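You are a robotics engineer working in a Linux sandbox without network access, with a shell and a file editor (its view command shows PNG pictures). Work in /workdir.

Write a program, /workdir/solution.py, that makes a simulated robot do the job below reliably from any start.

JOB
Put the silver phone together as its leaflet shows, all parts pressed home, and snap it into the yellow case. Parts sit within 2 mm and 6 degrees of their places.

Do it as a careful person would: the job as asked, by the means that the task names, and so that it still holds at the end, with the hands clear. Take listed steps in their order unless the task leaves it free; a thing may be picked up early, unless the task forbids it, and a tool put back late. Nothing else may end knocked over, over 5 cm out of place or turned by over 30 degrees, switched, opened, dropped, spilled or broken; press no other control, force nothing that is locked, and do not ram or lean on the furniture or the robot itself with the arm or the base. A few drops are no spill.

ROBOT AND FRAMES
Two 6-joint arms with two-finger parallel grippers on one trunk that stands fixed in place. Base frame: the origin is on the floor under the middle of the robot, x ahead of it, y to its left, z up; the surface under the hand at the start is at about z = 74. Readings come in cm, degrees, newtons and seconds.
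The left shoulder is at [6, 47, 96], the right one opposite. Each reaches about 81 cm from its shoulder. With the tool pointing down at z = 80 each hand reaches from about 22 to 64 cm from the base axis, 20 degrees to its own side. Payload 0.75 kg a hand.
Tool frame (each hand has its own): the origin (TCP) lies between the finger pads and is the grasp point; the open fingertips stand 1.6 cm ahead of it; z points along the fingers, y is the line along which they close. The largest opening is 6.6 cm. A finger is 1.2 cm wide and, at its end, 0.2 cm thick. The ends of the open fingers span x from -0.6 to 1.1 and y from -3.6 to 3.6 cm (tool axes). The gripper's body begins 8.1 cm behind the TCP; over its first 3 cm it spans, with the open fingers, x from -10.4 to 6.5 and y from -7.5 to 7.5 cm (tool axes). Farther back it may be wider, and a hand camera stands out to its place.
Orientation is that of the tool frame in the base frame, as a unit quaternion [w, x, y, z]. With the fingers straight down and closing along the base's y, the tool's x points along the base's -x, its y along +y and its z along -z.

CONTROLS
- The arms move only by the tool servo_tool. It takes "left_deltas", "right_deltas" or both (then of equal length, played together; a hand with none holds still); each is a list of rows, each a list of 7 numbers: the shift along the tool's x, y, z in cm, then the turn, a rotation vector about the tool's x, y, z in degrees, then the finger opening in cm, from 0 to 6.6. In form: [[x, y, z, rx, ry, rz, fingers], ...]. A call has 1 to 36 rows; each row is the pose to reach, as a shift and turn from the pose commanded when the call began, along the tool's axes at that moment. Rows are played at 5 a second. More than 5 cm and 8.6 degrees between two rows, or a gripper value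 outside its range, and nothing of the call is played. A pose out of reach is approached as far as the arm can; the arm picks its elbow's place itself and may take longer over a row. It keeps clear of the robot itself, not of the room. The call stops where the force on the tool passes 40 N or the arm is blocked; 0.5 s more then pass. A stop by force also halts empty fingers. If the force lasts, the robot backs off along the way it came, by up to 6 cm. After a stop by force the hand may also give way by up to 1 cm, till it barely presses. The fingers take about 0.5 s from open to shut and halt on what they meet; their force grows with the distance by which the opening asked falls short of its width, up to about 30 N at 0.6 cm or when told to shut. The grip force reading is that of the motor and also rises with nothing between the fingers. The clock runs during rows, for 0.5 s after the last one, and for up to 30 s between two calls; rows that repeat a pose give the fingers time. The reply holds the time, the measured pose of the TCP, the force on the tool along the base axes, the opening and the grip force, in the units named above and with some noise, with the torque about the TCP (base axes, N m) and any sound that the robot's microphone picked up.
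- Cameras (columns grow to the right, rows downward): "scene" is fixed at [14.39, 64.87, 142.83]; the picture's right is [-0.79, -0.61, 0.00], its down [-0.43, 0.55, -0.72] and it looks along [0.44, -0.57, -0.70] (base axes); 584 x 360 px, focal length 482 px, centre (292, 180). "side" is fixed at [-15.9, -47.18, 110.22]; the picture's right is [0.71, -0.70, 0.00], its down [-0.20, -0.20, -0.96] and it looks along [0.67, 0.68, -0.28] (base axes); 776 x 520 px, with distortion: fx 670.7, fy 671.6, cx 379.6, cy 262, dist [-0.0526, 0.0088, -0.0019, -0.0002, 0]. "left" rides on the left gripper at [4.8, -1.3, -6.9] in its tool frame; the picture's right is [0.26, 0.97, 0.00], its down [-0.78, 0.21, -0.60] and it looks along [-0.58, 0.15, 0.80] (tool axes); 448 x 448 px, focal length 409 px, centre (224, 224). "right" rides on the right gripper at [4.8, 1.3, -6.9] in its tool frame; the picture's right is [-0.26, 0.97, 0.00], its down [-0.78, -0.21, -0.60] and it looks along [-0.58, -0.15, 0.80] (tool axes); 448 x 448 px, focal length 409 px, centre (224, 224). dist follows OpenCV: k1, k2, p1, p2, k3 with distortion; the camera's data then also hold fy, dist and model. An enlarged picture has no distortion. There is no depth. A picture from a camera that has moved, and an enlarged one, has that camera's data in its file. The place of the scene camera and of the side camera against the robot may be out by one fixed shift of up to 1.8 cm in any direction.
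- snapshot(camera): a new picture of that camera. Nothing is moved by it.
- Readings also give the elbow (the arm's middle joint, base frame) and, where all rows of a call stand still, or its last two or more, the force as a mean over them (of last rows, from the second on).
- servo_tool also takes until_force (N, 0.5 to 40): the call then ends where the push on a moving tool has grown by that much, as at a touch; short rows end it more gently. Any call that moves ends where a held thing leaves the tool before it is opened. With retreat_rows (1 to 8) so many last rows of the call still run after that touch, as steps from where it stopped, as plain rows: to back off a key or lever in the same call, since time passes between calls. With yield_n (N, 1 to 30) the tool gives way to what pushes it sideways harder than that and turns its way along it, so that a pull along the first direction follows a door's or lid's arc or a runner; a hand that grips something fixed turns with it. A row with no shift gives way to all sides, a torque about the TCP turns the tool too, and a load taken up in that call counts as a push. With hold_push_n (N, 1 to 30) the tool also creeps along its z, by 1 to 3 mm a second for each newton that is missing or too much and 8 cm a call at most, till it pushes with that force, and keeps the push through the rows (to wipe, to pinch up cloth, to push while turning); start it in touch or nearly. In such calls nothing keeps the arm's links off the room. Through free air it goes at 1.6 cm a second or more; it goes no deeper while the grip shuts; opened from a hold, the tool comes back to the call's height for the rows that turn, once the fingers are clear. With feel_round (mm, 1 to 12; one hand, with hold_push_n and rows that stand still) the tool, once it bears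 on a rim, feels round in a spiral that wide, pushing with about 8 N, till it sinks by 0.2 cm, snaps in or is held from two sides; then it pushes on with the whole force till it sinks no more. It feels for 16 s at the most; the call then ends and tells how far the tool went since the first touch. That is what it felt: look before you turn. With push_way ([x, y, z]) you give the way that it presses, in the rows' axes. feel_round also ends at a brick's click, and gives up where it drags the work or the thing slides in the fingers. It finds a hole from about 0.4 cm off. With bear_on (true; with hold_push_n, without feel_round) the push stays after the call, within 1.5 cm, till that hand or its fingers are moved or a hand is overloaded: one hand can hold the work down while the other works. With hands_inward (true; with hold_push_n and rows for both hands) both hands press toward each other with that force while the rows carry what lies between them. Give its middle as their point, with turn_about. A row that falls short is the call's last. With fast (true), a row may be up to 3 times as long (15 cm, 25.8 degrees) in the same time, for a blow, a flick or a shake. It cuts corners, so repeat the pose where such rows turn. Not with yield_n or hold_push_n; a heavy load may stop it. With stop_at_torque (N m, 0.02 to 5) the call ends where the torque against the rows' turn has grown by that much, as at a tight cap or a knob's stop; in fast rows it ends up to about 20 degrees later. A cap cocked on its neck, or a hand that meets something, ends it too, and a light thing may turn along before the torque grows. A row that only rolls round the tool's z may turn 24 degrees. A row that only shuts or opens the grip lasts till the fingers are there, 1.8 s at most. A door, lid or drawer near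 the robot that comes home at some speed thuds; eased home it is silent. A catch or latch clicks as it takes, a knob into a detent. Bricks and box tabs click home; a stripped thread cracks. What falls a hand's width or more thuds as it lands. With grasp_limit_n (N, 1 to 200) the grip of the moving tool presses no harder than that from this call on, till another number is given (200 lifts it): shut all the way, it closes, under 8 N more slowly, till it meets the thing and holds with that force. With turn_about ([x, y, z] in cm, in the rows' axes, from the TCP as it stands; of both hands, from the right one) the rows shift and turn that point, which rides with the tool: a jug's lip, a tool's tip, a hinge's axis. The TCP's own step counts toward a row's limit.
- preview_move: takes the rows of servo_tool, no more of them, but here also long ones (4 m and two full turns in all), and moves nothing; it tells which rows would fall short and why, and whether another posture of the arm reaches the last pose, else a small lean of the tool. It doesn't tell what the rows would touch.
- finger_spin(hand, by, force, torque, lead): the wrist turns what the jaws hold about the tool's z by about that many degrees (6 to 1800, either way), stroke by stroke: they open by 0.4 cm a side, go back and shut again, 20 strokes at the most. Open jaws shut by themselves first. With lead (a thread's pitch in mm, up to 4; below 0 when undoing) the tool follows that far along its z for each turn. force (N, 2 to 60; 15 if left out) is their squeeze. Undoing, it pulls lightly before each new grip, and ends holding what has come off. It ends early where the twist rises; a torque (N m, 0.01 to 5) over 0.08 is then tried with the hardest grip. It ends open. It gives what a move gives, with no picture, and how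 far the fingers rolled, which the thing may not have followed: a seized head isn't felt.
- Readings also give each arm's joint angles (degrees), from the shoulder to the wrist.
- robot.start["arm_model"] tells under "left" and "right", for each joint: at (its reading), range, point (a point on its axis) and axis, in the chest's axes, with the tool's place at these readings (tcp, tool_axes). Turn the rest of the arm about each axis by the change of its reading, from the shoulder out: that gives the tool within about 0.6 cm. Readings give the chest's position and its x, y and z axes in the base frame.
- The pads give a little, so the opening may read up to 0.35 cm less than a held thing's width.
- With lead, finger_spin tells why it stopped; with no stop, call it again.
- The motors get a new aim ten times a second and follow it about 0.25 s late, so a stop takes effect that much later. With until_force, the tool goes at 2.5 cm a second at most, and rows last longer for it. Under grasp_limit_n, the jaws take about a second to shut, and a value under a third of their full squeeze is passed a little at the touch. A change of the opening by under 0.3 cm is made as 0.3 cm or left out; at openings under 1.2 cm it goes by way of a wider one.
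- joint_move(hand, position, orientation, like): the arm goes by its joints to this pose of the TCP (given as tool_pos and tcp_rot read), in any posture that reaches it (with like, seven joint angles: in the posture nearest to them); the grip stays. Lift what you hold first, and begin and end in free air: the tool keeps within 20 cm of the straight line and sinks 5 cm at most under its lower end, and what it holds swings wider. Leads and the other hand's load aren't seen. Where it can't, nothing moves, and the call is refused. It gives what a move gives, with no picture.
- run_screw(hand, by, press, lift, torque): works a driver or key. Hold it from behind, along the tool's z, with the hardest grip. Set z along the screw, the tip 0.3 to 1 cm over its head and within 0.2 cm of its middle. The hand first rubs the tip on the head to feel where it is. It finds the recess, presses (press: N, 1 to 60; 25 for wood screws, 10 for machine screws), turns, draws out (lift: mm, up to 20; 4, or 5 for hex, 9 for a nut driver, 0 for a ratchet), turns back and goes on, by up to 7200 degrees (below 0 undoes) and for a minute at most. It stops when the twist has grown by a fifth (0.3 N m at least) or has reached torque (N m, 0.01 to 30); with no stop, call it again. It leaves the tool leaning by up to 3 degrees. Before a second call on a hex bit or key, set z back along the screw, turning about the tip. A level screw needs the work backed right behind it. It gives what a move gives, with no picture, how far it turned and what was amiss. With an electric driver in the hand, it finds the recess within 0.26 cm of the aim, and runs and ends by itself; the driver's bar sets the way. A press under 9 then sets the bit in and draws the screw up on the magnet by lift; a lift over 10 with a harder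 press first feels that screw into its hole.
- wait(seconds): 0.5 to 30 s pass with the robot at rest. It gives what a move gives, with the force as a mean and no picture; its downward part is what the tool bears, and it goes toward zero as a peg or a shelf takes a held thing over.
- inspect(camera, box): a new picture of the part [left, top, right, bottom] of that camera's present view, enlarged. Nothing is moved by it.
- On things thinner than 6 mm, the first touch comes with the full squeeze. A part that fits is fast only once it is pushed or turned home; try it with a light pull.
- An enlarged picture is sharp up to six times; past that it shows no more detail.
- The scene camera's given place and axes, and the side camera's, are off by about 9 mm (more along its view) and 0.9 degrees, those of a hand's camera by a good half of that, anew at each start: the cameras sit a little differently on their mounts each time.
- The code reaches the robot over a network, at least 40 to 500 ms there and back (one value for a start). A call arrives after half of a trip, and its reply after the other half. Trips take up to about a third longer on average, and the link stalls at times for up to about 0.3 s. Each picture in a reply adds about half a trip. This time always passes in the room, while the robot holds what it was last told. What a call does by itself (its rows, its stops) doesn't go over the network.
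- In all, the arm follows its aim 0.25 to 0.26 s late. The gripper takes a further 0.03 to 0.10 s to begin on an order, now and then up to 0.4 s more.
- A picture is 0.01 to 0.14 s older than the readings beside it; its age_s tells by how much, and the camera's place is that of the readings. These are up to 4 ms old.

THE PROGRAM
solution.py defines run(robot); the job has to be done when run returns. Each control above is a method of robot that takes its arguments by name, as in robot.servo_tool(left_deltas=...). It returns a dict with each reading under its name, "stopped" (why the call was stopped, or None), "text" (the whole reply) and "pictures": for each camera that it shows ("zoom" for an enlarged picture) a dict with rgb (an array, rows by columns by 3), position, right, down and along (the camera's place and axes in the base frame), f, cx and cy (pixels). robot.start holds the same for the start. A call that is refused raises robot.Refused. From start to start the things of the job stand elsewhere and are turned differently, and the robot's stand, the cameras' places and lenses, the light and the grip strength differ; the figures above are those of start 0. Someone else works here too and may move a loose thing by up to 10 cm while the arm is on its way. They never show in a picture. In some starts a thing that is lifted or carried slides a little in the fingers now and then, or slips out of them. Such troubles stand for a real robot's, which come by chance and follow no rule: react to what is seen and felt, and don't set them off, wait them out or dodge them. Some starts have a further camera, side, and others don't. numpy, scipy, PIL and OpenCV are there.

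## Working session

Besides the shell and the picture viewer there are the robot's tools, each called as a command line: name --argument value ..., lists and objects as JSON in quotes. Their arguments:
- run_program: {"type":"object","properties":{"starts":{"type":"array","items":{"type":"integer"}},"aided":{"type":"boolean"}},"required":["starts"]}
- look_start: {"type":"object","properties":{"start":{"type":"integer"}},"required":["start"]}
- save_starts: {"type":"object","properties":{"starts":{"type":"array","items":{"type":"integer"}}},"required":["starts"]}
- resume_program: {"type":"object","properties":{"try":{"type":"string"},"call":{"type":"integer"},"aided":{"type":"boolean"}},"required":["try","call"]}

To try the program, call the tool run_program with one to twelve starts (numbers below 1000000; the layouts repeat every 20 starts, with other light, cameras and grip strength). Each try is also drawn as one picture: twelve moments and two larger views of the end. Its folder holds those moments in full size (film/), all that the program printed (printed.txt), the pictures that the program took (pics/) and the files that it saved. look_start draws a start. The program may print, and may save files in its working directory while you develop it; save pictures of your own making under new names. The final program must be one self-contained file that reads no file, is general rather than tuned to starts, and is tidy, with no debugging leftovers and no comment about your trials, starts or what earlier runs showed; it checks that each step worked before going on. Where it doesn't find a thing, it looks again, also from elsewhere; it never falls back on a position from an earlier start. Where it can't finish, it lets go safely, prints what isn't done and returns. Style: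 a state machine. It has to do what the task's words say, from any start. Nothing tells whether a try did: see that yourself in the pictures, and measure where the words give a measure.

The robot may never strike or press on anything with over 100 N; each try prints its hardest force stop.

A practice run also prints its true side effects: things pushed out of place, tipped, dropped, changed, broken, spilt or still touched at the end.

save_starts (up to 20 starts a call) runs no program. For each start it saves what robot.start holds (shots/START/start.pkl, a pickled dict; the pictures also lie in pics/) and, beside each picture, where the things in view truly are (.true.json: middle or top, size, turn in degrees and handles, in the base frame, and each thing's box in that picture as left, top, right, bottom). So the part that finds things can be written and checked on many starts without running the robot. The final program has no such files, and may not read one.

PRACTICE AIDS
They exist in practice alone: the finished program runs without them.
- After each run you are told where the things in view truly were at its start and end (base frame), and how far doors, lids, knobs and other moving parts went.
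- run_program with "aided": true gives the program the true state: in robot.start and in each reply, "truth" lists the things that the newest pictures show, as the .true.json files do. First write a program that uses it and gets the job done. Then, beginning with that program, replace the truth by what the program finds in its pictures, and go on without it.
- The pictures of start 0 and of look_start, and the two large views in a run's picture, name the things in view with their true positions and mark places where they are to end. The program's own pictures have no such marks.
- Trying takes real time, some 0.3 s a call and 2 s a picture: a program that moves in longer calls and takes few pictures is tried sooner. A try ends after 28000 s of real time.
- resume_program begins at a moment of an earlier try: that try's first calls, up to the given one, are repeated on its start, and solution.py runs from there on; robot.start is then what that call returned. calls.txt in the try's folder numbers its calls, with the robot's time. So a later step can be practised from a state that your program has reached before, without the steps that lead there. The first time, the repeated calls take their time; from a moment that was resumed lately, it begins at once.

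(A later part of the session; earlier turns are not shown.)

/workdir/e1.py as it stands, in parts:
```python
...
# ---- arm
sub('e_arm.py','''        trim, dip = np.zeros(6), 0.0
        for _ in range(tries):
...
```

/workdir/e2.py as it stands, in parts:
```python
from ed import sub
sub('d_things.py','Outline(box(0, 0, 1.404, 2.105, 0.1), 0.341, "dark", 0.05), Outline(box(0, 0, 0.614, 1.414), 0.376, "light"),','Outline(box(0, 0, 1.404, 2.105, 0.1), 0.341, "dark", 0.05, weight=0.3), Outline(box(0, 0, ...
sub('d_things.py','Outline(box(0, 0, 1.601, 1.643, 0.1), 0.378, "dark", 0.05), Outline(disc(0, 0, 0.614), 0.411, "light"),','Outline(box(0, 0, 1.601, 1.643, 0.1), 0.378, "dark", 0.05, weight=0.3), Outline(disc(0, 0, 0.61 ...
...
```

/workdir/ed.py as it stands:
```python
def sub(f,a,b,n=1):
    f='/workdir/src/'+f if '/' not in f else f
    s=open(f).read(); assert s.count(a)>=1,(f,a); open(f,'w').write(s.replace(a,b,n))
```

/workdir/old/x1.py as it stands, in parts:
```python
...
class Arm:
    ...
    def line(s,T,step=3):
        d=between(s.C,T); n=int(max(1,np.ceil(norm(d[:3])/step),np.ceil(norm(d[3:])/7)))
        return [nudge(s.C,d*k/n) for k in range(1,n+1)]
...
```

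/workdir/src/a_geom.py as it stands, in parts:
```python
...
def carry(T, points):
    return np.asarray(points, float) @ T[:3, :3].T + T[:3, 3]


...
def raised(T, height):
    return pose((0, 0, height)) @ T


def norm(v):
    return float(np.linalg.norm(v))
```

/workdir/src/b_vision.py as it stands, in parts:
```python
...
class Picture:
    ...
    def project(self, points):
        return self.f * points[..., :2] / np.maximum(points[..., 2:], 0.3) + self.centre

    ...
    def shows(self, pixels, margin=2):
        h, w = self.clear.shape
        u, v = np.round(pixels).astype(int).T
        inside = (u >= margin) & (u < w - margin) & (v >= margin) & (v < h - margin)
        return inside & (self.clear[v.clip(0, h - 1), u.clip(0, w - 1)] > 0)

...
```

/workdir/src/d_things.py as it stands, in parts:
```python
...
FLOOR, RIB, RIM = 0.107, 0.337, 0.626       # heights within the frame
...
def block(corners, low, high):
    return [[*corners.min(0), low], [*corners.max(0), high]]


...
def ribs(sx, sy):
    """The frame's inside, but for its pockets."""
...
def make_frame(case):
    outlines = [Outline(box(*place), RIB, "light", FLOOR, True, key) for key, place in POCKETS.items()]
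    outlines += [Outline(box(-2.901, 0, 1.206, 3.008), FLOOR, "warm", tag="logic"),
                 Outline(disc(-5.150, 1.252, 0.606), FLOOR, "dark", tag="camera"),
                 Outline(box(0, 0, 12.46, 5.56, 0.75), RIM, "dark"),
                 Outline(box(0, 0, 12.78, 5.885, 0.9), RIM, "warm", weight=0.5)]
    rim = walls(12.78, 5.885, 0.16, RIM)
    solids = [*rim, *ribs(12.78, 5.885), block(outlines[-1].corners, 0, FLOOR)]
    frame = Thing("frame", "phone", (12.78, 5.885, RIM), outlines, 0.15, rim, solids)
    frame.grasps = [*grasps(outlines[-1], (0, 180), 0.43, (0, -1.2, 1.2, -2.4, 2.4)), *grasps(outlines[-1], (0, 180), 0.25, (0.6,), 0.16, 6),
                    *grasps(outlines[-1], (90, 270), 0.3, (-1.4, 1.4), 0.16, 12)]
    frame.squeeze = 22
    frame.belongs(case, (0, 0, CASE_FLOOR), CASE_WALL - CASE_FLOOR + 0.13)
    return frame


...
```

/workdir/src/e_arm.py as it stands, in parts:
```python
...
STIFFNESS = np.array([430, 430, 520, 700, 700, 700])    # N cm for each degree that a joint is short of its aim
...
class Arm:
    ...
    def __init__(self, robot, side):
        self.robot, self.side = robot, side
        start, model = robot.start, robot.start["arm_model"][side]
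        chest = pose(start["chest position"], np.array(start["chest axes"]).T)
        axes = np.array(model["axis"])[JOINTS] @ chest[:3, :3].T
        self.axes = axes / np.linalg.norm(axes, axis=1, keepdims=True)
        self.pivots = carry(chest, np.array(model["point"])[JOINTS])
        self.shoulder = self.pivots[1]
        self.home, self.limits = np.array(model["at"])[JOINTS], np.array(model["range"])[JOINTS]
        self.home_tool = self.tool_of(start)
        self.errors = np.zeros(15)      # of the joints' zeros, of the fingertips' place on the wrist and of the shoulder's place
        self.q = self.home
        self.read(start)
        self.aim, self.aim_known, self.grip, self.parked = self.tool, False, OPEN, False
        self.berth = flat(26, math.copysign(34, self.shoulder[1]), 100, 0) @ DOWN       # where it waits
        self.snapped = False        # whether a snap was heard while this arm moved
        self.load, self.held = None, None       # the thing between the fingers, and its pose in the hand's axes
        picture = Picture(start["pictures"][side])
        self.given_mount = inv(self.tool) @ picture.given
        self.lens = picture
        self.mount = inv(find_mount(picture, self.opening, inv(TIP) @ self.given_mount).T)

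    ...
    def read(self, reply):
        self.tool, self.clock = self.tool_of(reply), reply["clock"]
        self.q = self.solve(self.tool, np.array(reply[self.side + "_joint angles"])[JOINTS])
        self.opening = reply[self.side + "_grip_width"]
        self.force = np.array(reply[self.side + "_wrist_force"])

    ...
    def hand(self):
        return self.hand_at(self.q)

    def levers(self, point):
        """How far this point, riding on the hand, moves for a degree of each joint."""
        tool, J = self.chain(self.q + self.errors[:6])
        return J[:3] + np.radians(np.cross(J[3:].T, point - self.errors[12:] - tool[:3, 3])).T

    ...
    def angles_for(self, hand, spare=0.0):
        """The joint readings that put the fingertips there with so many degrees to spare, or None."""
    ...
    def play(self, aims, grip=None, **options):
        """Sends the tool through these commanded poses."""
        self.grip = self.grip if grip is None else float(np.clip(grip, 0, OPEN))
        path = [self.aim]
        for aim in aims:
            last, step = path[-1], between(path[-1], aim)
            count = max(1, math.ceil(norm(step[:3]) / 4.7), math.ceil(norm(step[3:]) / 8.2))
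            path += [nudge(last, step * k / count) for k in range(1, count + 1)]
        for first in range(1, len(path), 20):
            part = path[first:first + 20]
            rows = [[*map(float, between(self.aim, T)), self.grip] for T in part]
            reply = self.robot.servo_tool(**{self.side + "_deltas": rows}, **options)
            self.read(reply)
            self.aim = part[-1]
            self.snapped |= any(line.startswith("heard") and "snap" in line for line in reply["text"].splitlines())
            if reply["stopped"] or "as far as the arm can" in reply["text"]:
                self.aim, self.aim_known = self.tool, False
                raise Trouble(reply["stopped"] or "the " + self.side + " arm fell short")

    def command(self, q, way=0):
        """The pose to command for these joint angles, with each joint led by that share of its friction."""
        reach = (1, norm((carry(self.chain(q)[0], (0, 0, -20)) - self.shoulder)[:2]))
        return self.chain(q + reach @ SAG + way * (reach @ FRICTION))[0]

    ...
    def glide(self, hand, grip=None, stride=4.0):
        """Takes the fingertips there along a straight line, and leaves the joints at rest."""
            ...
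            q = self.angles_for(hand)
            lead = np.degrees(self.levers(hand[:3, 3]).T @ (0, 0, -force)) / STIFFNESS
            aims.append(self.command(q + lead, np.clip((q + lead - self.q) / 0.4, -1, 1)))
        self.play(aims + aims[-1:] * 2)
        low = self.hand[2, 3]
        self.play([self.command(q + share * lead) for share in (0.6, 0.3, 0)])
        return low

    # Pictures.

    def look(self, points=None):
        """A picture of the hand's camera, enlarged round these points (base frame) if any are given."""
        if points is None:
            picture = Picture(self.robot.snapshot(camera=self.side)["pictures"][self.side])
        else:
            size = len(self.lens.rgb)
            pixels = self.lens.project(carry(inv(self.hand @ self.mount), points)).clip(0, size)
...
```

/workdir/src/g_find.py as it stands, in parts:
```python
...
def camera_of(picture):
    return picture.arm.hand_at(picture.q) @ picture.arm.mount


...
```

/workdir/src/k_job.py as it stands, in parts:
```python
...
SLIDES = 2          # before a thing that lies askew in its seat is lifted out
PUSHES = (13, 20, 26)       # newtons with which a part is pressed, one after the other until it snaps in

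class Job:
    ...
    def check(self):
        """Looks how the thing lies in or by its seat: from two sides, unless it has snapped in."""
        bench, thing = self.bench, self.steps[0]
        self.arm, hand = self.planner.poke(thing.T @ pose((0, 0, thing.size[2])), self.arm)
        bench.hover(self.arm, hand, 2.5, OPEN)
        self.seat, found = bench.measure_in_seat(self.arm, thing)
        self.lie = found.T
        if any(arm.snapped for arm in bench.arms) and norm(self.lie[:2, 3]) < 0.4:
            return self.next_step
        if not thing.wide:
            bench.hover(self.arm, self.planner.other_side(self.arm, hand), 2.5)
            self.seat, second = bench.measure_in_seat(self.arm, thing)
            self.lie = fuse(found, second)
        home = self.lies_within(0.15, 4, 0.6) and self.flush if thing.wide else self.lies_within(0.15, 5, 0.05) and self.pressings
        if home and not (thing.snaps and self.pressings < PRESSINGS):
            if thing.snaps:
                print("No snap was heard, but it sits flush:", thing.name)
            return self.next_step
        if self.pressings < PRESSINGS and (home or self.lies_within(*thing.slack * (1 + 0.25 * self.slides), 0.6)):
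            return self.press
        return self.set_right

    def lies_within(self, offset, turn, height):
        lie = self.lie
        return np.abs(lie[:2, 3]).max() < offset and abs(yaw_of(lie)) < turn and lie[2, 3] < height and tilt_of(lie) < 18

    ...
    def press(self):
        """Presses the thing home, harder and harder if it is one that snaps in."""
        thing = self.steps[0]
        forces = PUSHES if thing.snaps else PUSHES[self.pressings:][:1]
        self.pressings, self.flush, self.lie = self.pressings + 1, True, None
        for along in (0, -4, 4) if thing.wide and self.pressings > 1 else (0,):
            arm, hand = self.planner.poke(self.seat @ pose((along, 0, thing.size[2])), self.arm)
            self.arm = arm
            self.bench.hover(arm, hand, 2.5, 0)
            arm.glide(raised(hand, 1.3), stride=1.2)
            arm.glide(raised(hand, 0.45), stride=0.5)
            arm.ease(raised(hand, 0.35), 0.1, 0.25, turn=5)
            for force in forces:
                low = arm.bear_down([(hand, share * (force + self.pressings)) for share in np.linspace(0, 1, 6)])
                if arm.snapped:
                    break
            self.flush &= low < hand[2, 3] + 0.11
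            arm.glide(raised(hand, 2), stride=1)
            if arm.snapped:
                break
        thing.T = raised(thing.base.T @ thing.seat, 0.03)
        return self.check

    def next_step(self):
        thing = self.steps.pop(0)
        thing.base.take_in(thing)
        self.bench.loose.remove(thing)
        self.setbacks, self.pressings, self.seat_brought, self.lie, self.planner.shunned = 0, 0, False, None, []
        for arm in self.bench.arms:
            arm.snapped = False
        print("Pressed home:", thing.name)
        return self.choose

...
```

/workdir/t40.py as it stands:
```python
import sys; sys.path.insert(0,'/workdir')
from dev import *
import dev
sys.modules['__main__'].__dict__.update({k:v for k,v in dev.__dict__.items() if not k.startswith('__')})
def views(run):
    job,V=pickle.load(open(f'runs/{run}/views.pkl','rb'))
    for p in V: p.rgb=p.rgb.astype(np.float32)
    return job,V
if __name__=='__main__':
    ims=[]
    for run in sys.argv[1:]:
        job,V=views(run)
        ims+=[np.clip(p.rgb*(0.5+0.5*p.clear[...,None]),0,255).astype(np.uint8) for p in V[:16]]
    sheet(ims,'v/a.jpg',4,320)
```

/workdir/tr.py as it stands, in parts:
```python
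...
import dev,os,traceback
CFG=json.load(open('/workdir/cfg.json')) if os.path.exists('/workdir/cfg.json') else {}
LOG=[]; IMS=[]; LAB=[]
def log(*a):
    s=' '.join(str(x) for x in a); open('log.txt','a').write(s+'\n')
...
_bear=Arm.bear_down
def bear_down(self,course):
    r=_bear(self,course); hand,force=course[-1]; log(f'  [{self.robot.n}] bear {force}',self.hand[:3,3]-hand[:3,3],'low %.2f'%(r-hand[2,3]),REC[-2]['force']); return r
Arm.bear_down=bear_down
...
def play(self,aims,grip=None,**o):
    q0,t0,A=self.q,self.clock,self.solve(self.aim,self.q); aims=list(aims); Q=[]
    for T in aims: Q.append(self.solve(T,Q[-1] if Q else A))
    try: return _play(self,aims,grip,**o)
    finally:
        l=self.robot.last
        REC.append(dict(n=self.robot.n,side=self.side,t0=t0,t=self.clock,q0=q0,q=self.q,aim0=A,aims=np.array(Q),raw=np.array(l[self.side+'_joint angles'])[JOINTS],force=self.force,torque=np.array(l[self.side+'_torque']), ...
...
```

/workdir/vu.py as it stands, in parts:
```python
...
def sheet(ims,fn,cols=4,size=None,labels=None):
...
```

```bash
cd /workdir
python3 - <<'P'
from ed import sub
sub('e_arm.py','''        self.snapped = False        # whether a snap was heard while this arm moved
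''','''        self.snaps = 0      # that were heard while this arm moved, less those that popped open again
''')
sub('e_arm.py','''            self.snapped |= any(line.startswith("heard") and "snap" in line for line in reply["text"].splitlines())
''','''            self.snaps += sum(line.count("snap") - line.count("pop") for line in reply["text"].splitlines() if line.startswith("heard"))
''')
s=open('src/e_arm.py').read()
a=s.index('    def bear_down'); b=s.index('    # Pictures.')
s=s[:a]+'''    def bear_down(self, hand, forces):
        """Presses straight down there with each force in turn until something snaps, and only then eases off.

        Gives the height of the fingertips at the hardest push."""
        q, snaps = self.angles_for(hand), self.snaps
        lead = np.degrees(self.levers(hand[:3, 3]).T @ (0, 0, -1)) / STIFFNESS
        for before, force in zip([0, *forces], forces):
            goals = [q + push * lead for push in [*np.linspace(before, force, 6), force, force]]
            self.play([self.command(goal, np.clip((goal - self.q) / 0.4, -1, 1)) for goal in goals])
            if self.snaps > snaps:
                break
        low = self.hand[2, 3]
        self.play([self.command(q + share * force * lead) for share in (0.6, 0.3, 0)])
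        return low

'''+s[b:]
open('src/e_arm.py','w').write(s)
sub('k_job.py','''PUSHES = (13, 20, 26)       # newtons with which a part is pressed, one after the other until it snaps in''','''PUSHES = np.array([14, 21, 27])     # newtons with which a part is pressed, one after the other until it snaps in''')
sub('k_job.py','''        forces = PUSHES if thing.snaps else PUSHES[self.pressings:][:1]
''','''        forces = (PUSHES if thing.snaps else PUSHES[self.pressings:][:1]) + self.pressings
''')
sub('k_job.py','''            for force in forces:
                low = arm.bear_down([(hand, share * (force + self.pressings)) for share in np.linspace(0, 1, 6)])
                if arm.snapped:
                    break
            self.flush &= low < hand[2, 3] + 0.11
            arm.glide(raised(hand, 2), stride=1)
            if arm.snapped:
                break
''','''            self.flush &= arm.bear_down(hand, forces) < hand[2, 3] + 0.11
            arm.glide(raised(hand, 2), stride=1)
            if self.snapped():
                break
''')
sub('k_job.py','''        if any(arm.snapped for arm in bench.arms) and norm(self.lie[:2, 3]) < 0.4:''','''        if self.snapped() and norm(self.lie[:2, 3]) < 0.6:''')
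sub('k_job.py','''    def lies_within(self''','''    def snapped(self):
        return sum(arm.snaps for arm in self.bench.arms) > 0

    def lies_within(self''')
sub('k_job.py','''            arm.snapped = False''','''            arm.snaps = 0''')
sub('d_things.py','''    solids = [*rim, *ribs(12.78, 5.885), block(outlines[-1].corners, 0, FLOOR)]
''','''    bends = [block(np.array([(6.3, 2.85), corner]) * sides, 0, RIM)
             for corner in [(5.7, 2.67), (5.92, 2.47), (6.11, 2.27)] for sides in itertools.product((1, -1), repeat=2)]
    solids = [*rim, *bends, *ribs(12.78, 5.885), block(outlines[-1].corners, 0, FLOOR)]
''')
sub('d_things.py','''    frame.squeeze = 22
''','''    frame.squeeze, frame.slack[0] = 22, 0.4
''')
sub('tr.py'.join(['/workdir/','']),'''def bear_down(self,course):
    r=_bear(self,course); hand,force=course[-1]; log(f'  [{self.robot.n}] bear {force}',''','''def bear_down(self,hand,forces):
    n=self.robot.n; r=_bear(self,hand,forces); force=forces[self.robot.n-n-2]; log(f'  [{self.robot.n}] bear {force}',''')
P
grep -n "snapped" src/*.py; grep -n "OUTER_EDGE\|FAR_EDGE\|TIP" src/c_fingers.py | head; cat runs/056_start*/printed.txt | head -30
```

```text
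src/k_job.py:211:        """Looks how the thing lies in or by its seat: from two sides, unless it has snapped in."""
src/k_job.py:217:        if self.snapped() and norm(self.lie[:2, 3]) < 0.6:
src/k_job.py:232:    def snapped(self):
src/k_job.py:266:            if self.snapped():
5:TIP = pose((0.37, 0, 1.6))      # the hand's frame: the middle of the fingertips' ends, in the tool frame
6:TIP_HALF = 0.50                 # half a fingertip's width
7:TIP_THICK = 0.153
8:OUTER_EDGE = np.array([0.198, 0.4385, -1])      # ways in which a finger's long edges run back from its tip
9:FAR_EDGE = np.array([-0.344, 0.092, -1])
15:    return np.array([[TIP_HALF, y + TIP_THICK, 0.02], [TIP_HALF, y, 0], [-TIP_HALF, y, 0]])
25:                             (outer, outer + 2.2 * OUTER_EDGE, (0, 1, 0), 20), (far, far + 2.2 * FAR_EDGE, (0, -1, 0), 20)]:
56:    wedge = [outer, inner, far, outer + 5.3 * OUTER_EDGE, (1.6, y + 0.3, -5.3), far + 5.3 * FAR_EDGE]
L [37.98 -0.02 87.95] [  39.   43.  105.  124.   70. -154.] R [38.04 -8.06 87.95] [ 29.  39. 116. 117.  78. 111.]
every row is in reach
-5 [37.92 -4.99 87.81] [-1.9 -0.8  0.8]
-3 [37.88 -3.07 87.87] [-1.5 -2.1 -0.2]
-2 [37.87 -2.06 87.69] [-4.  -1.8 -0.2]
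-1 [37.82 -1.01 87.78] [-2.  -0.6  1.1]
0 [37.9  -0.06 87.8 ] [-2.8 -2.6  0.9]
0.5 [37.95  0.43 87.79] [-0.5 -0.8 -0.9]
1 [37.97  0.92 87.86] [-1.4 -1.4  0.5]
```

```bash
cd /workdir && cat > t48.py <<'P'
from t40 import *
job,V=views('060_start40'); b=job.bench
P=np.array([48.3,-6.1,75.3])+(b.battery.T[:3,3]-[46.9,-4.6,74.4])*(1,1,0)
print(b.battery.T[:3,3],len(V)); ims=[]
for p in V[:40]:
    px=p.project(carry(inv(camera_of(p)),[P]))[0]
    if (px>40).all() and (px<408).all() and p.shows(px[None])[0]:
        u,v=px.astype(int); ims.append(cv2.resize(p.rgb[v-40:v+40,u-40:u+40].astype(np.uint8),(400,400),interpolation=cv2.INTER_CUBIC))
sheet(ims[:4],'v/a.jpg',4,400)
P
python3 t48.py; ls runs/060_start40/ck_* | tr '\n' ' '
```

```text
[46.94 -4.61 74.42] 289
runs/060_start40/ck_0.pkl runs/060_start40/ck_112.pkl runs/060_start40/ck_1126.pkl runs/060_start40/ck_124.pkl runs/060_start40/ck_129.pkl runs/060_start40/ck_1337.pkl runs/060_start40/ck_135.pkl runs/060_start40/ck_137.pkl runs/060_start40/ck_1546.pkl runs/060_start40/ck_155.pkl runs/060_start40/ck_170.pkl runs/060_start40/ck_175.pkl runs/060_start40/ck_1750.pkl runs/060_start40/ck_181.pkl runs/060_start40/ck_183.pkl runs/060_start40/ck_198.pkl runs/060_start40/ck_199.pkl runs/060_start40/ck_201.pkl runs/060_start40/ck_204.pkl runs/060_start40/ck_216.pkl runs/060_start40/ck_232.pkl runs/060_start40/ck_237.pkl runs/060_start40/ck_243.pkl runs/060_start40/ck_248.pkl runs/060_start40/ck_250.pkl runs/060_start40/ck_264.pkl runs/060_start40/ck_277.pkl runs/060_start40/ck_282.pkl runs/060_start40/ck_288.pkl runs/060_start40/ck_290.pkl runs/060_start40/ck_502.pkl runs/060_start40/ck_710.pkl runs/060_start40/ck_72.pkl runs/060_start40/ck_84.pkl runs/060_start40/ck_918.pkl runs/060_start40/ck_93.pkl 
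```

View /workdir/v/a.jpg

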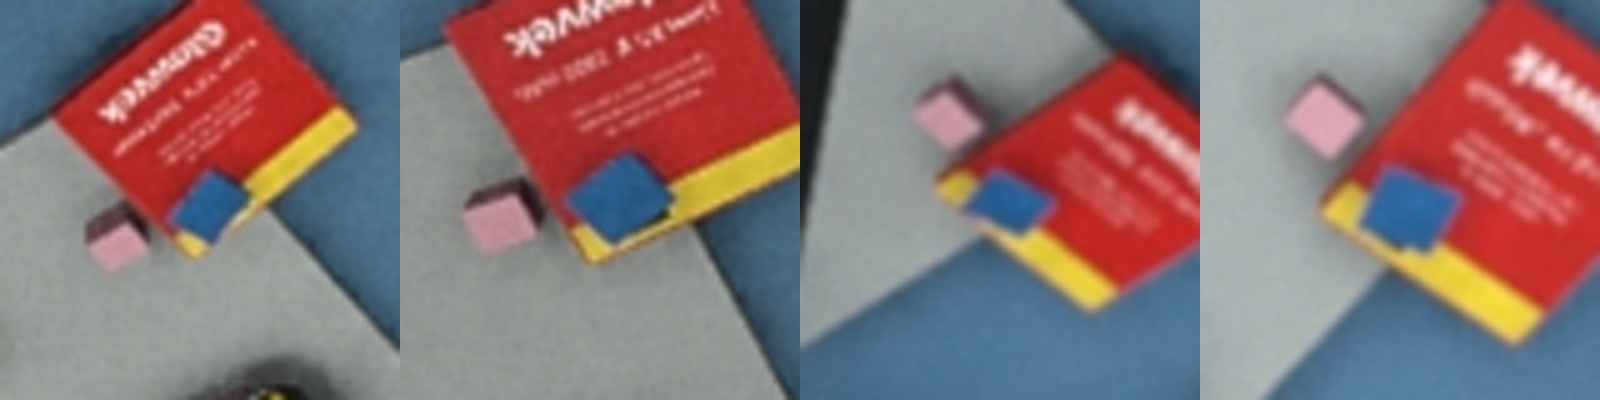

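```bash
cd /workdir && ls && wc -l src/*.py
```

```text
__pycache__
build.sh
cfg.json
dev.py
e1.py
e2.py
ed.py
ex.py
ld.py
ls.py
old
patch.py
pics
rs.sh
runs
shots
show_truth.py
solution.py
src
start0
t1.py
t2.py
t20.py
t21.py
t3.py
t30.py
t31.py
t32.py
t33.py
t4.py
t40.py
t41.py
t42.py
t43.py
t44.py
t45.py
t46.py
t47.py
t48.py
t5.py
t6.py
t7.py
t8.py
t9.py
tr.py
v
vs.py
vu.py
which.json
x1.py
x2.py
   70 src/a_geom.py
  274 src/b_vision.py
   61 src/c_fingers.py
  194 src/d_things.py
  248 src/e_arm.py
   61 src/f_map.py
   45 src/g_find.py
   67 src/h_chart.py
  329 src/i_bench.py
  175 src/j_plan.py
  319 src/k_job.py
 1843 total
```

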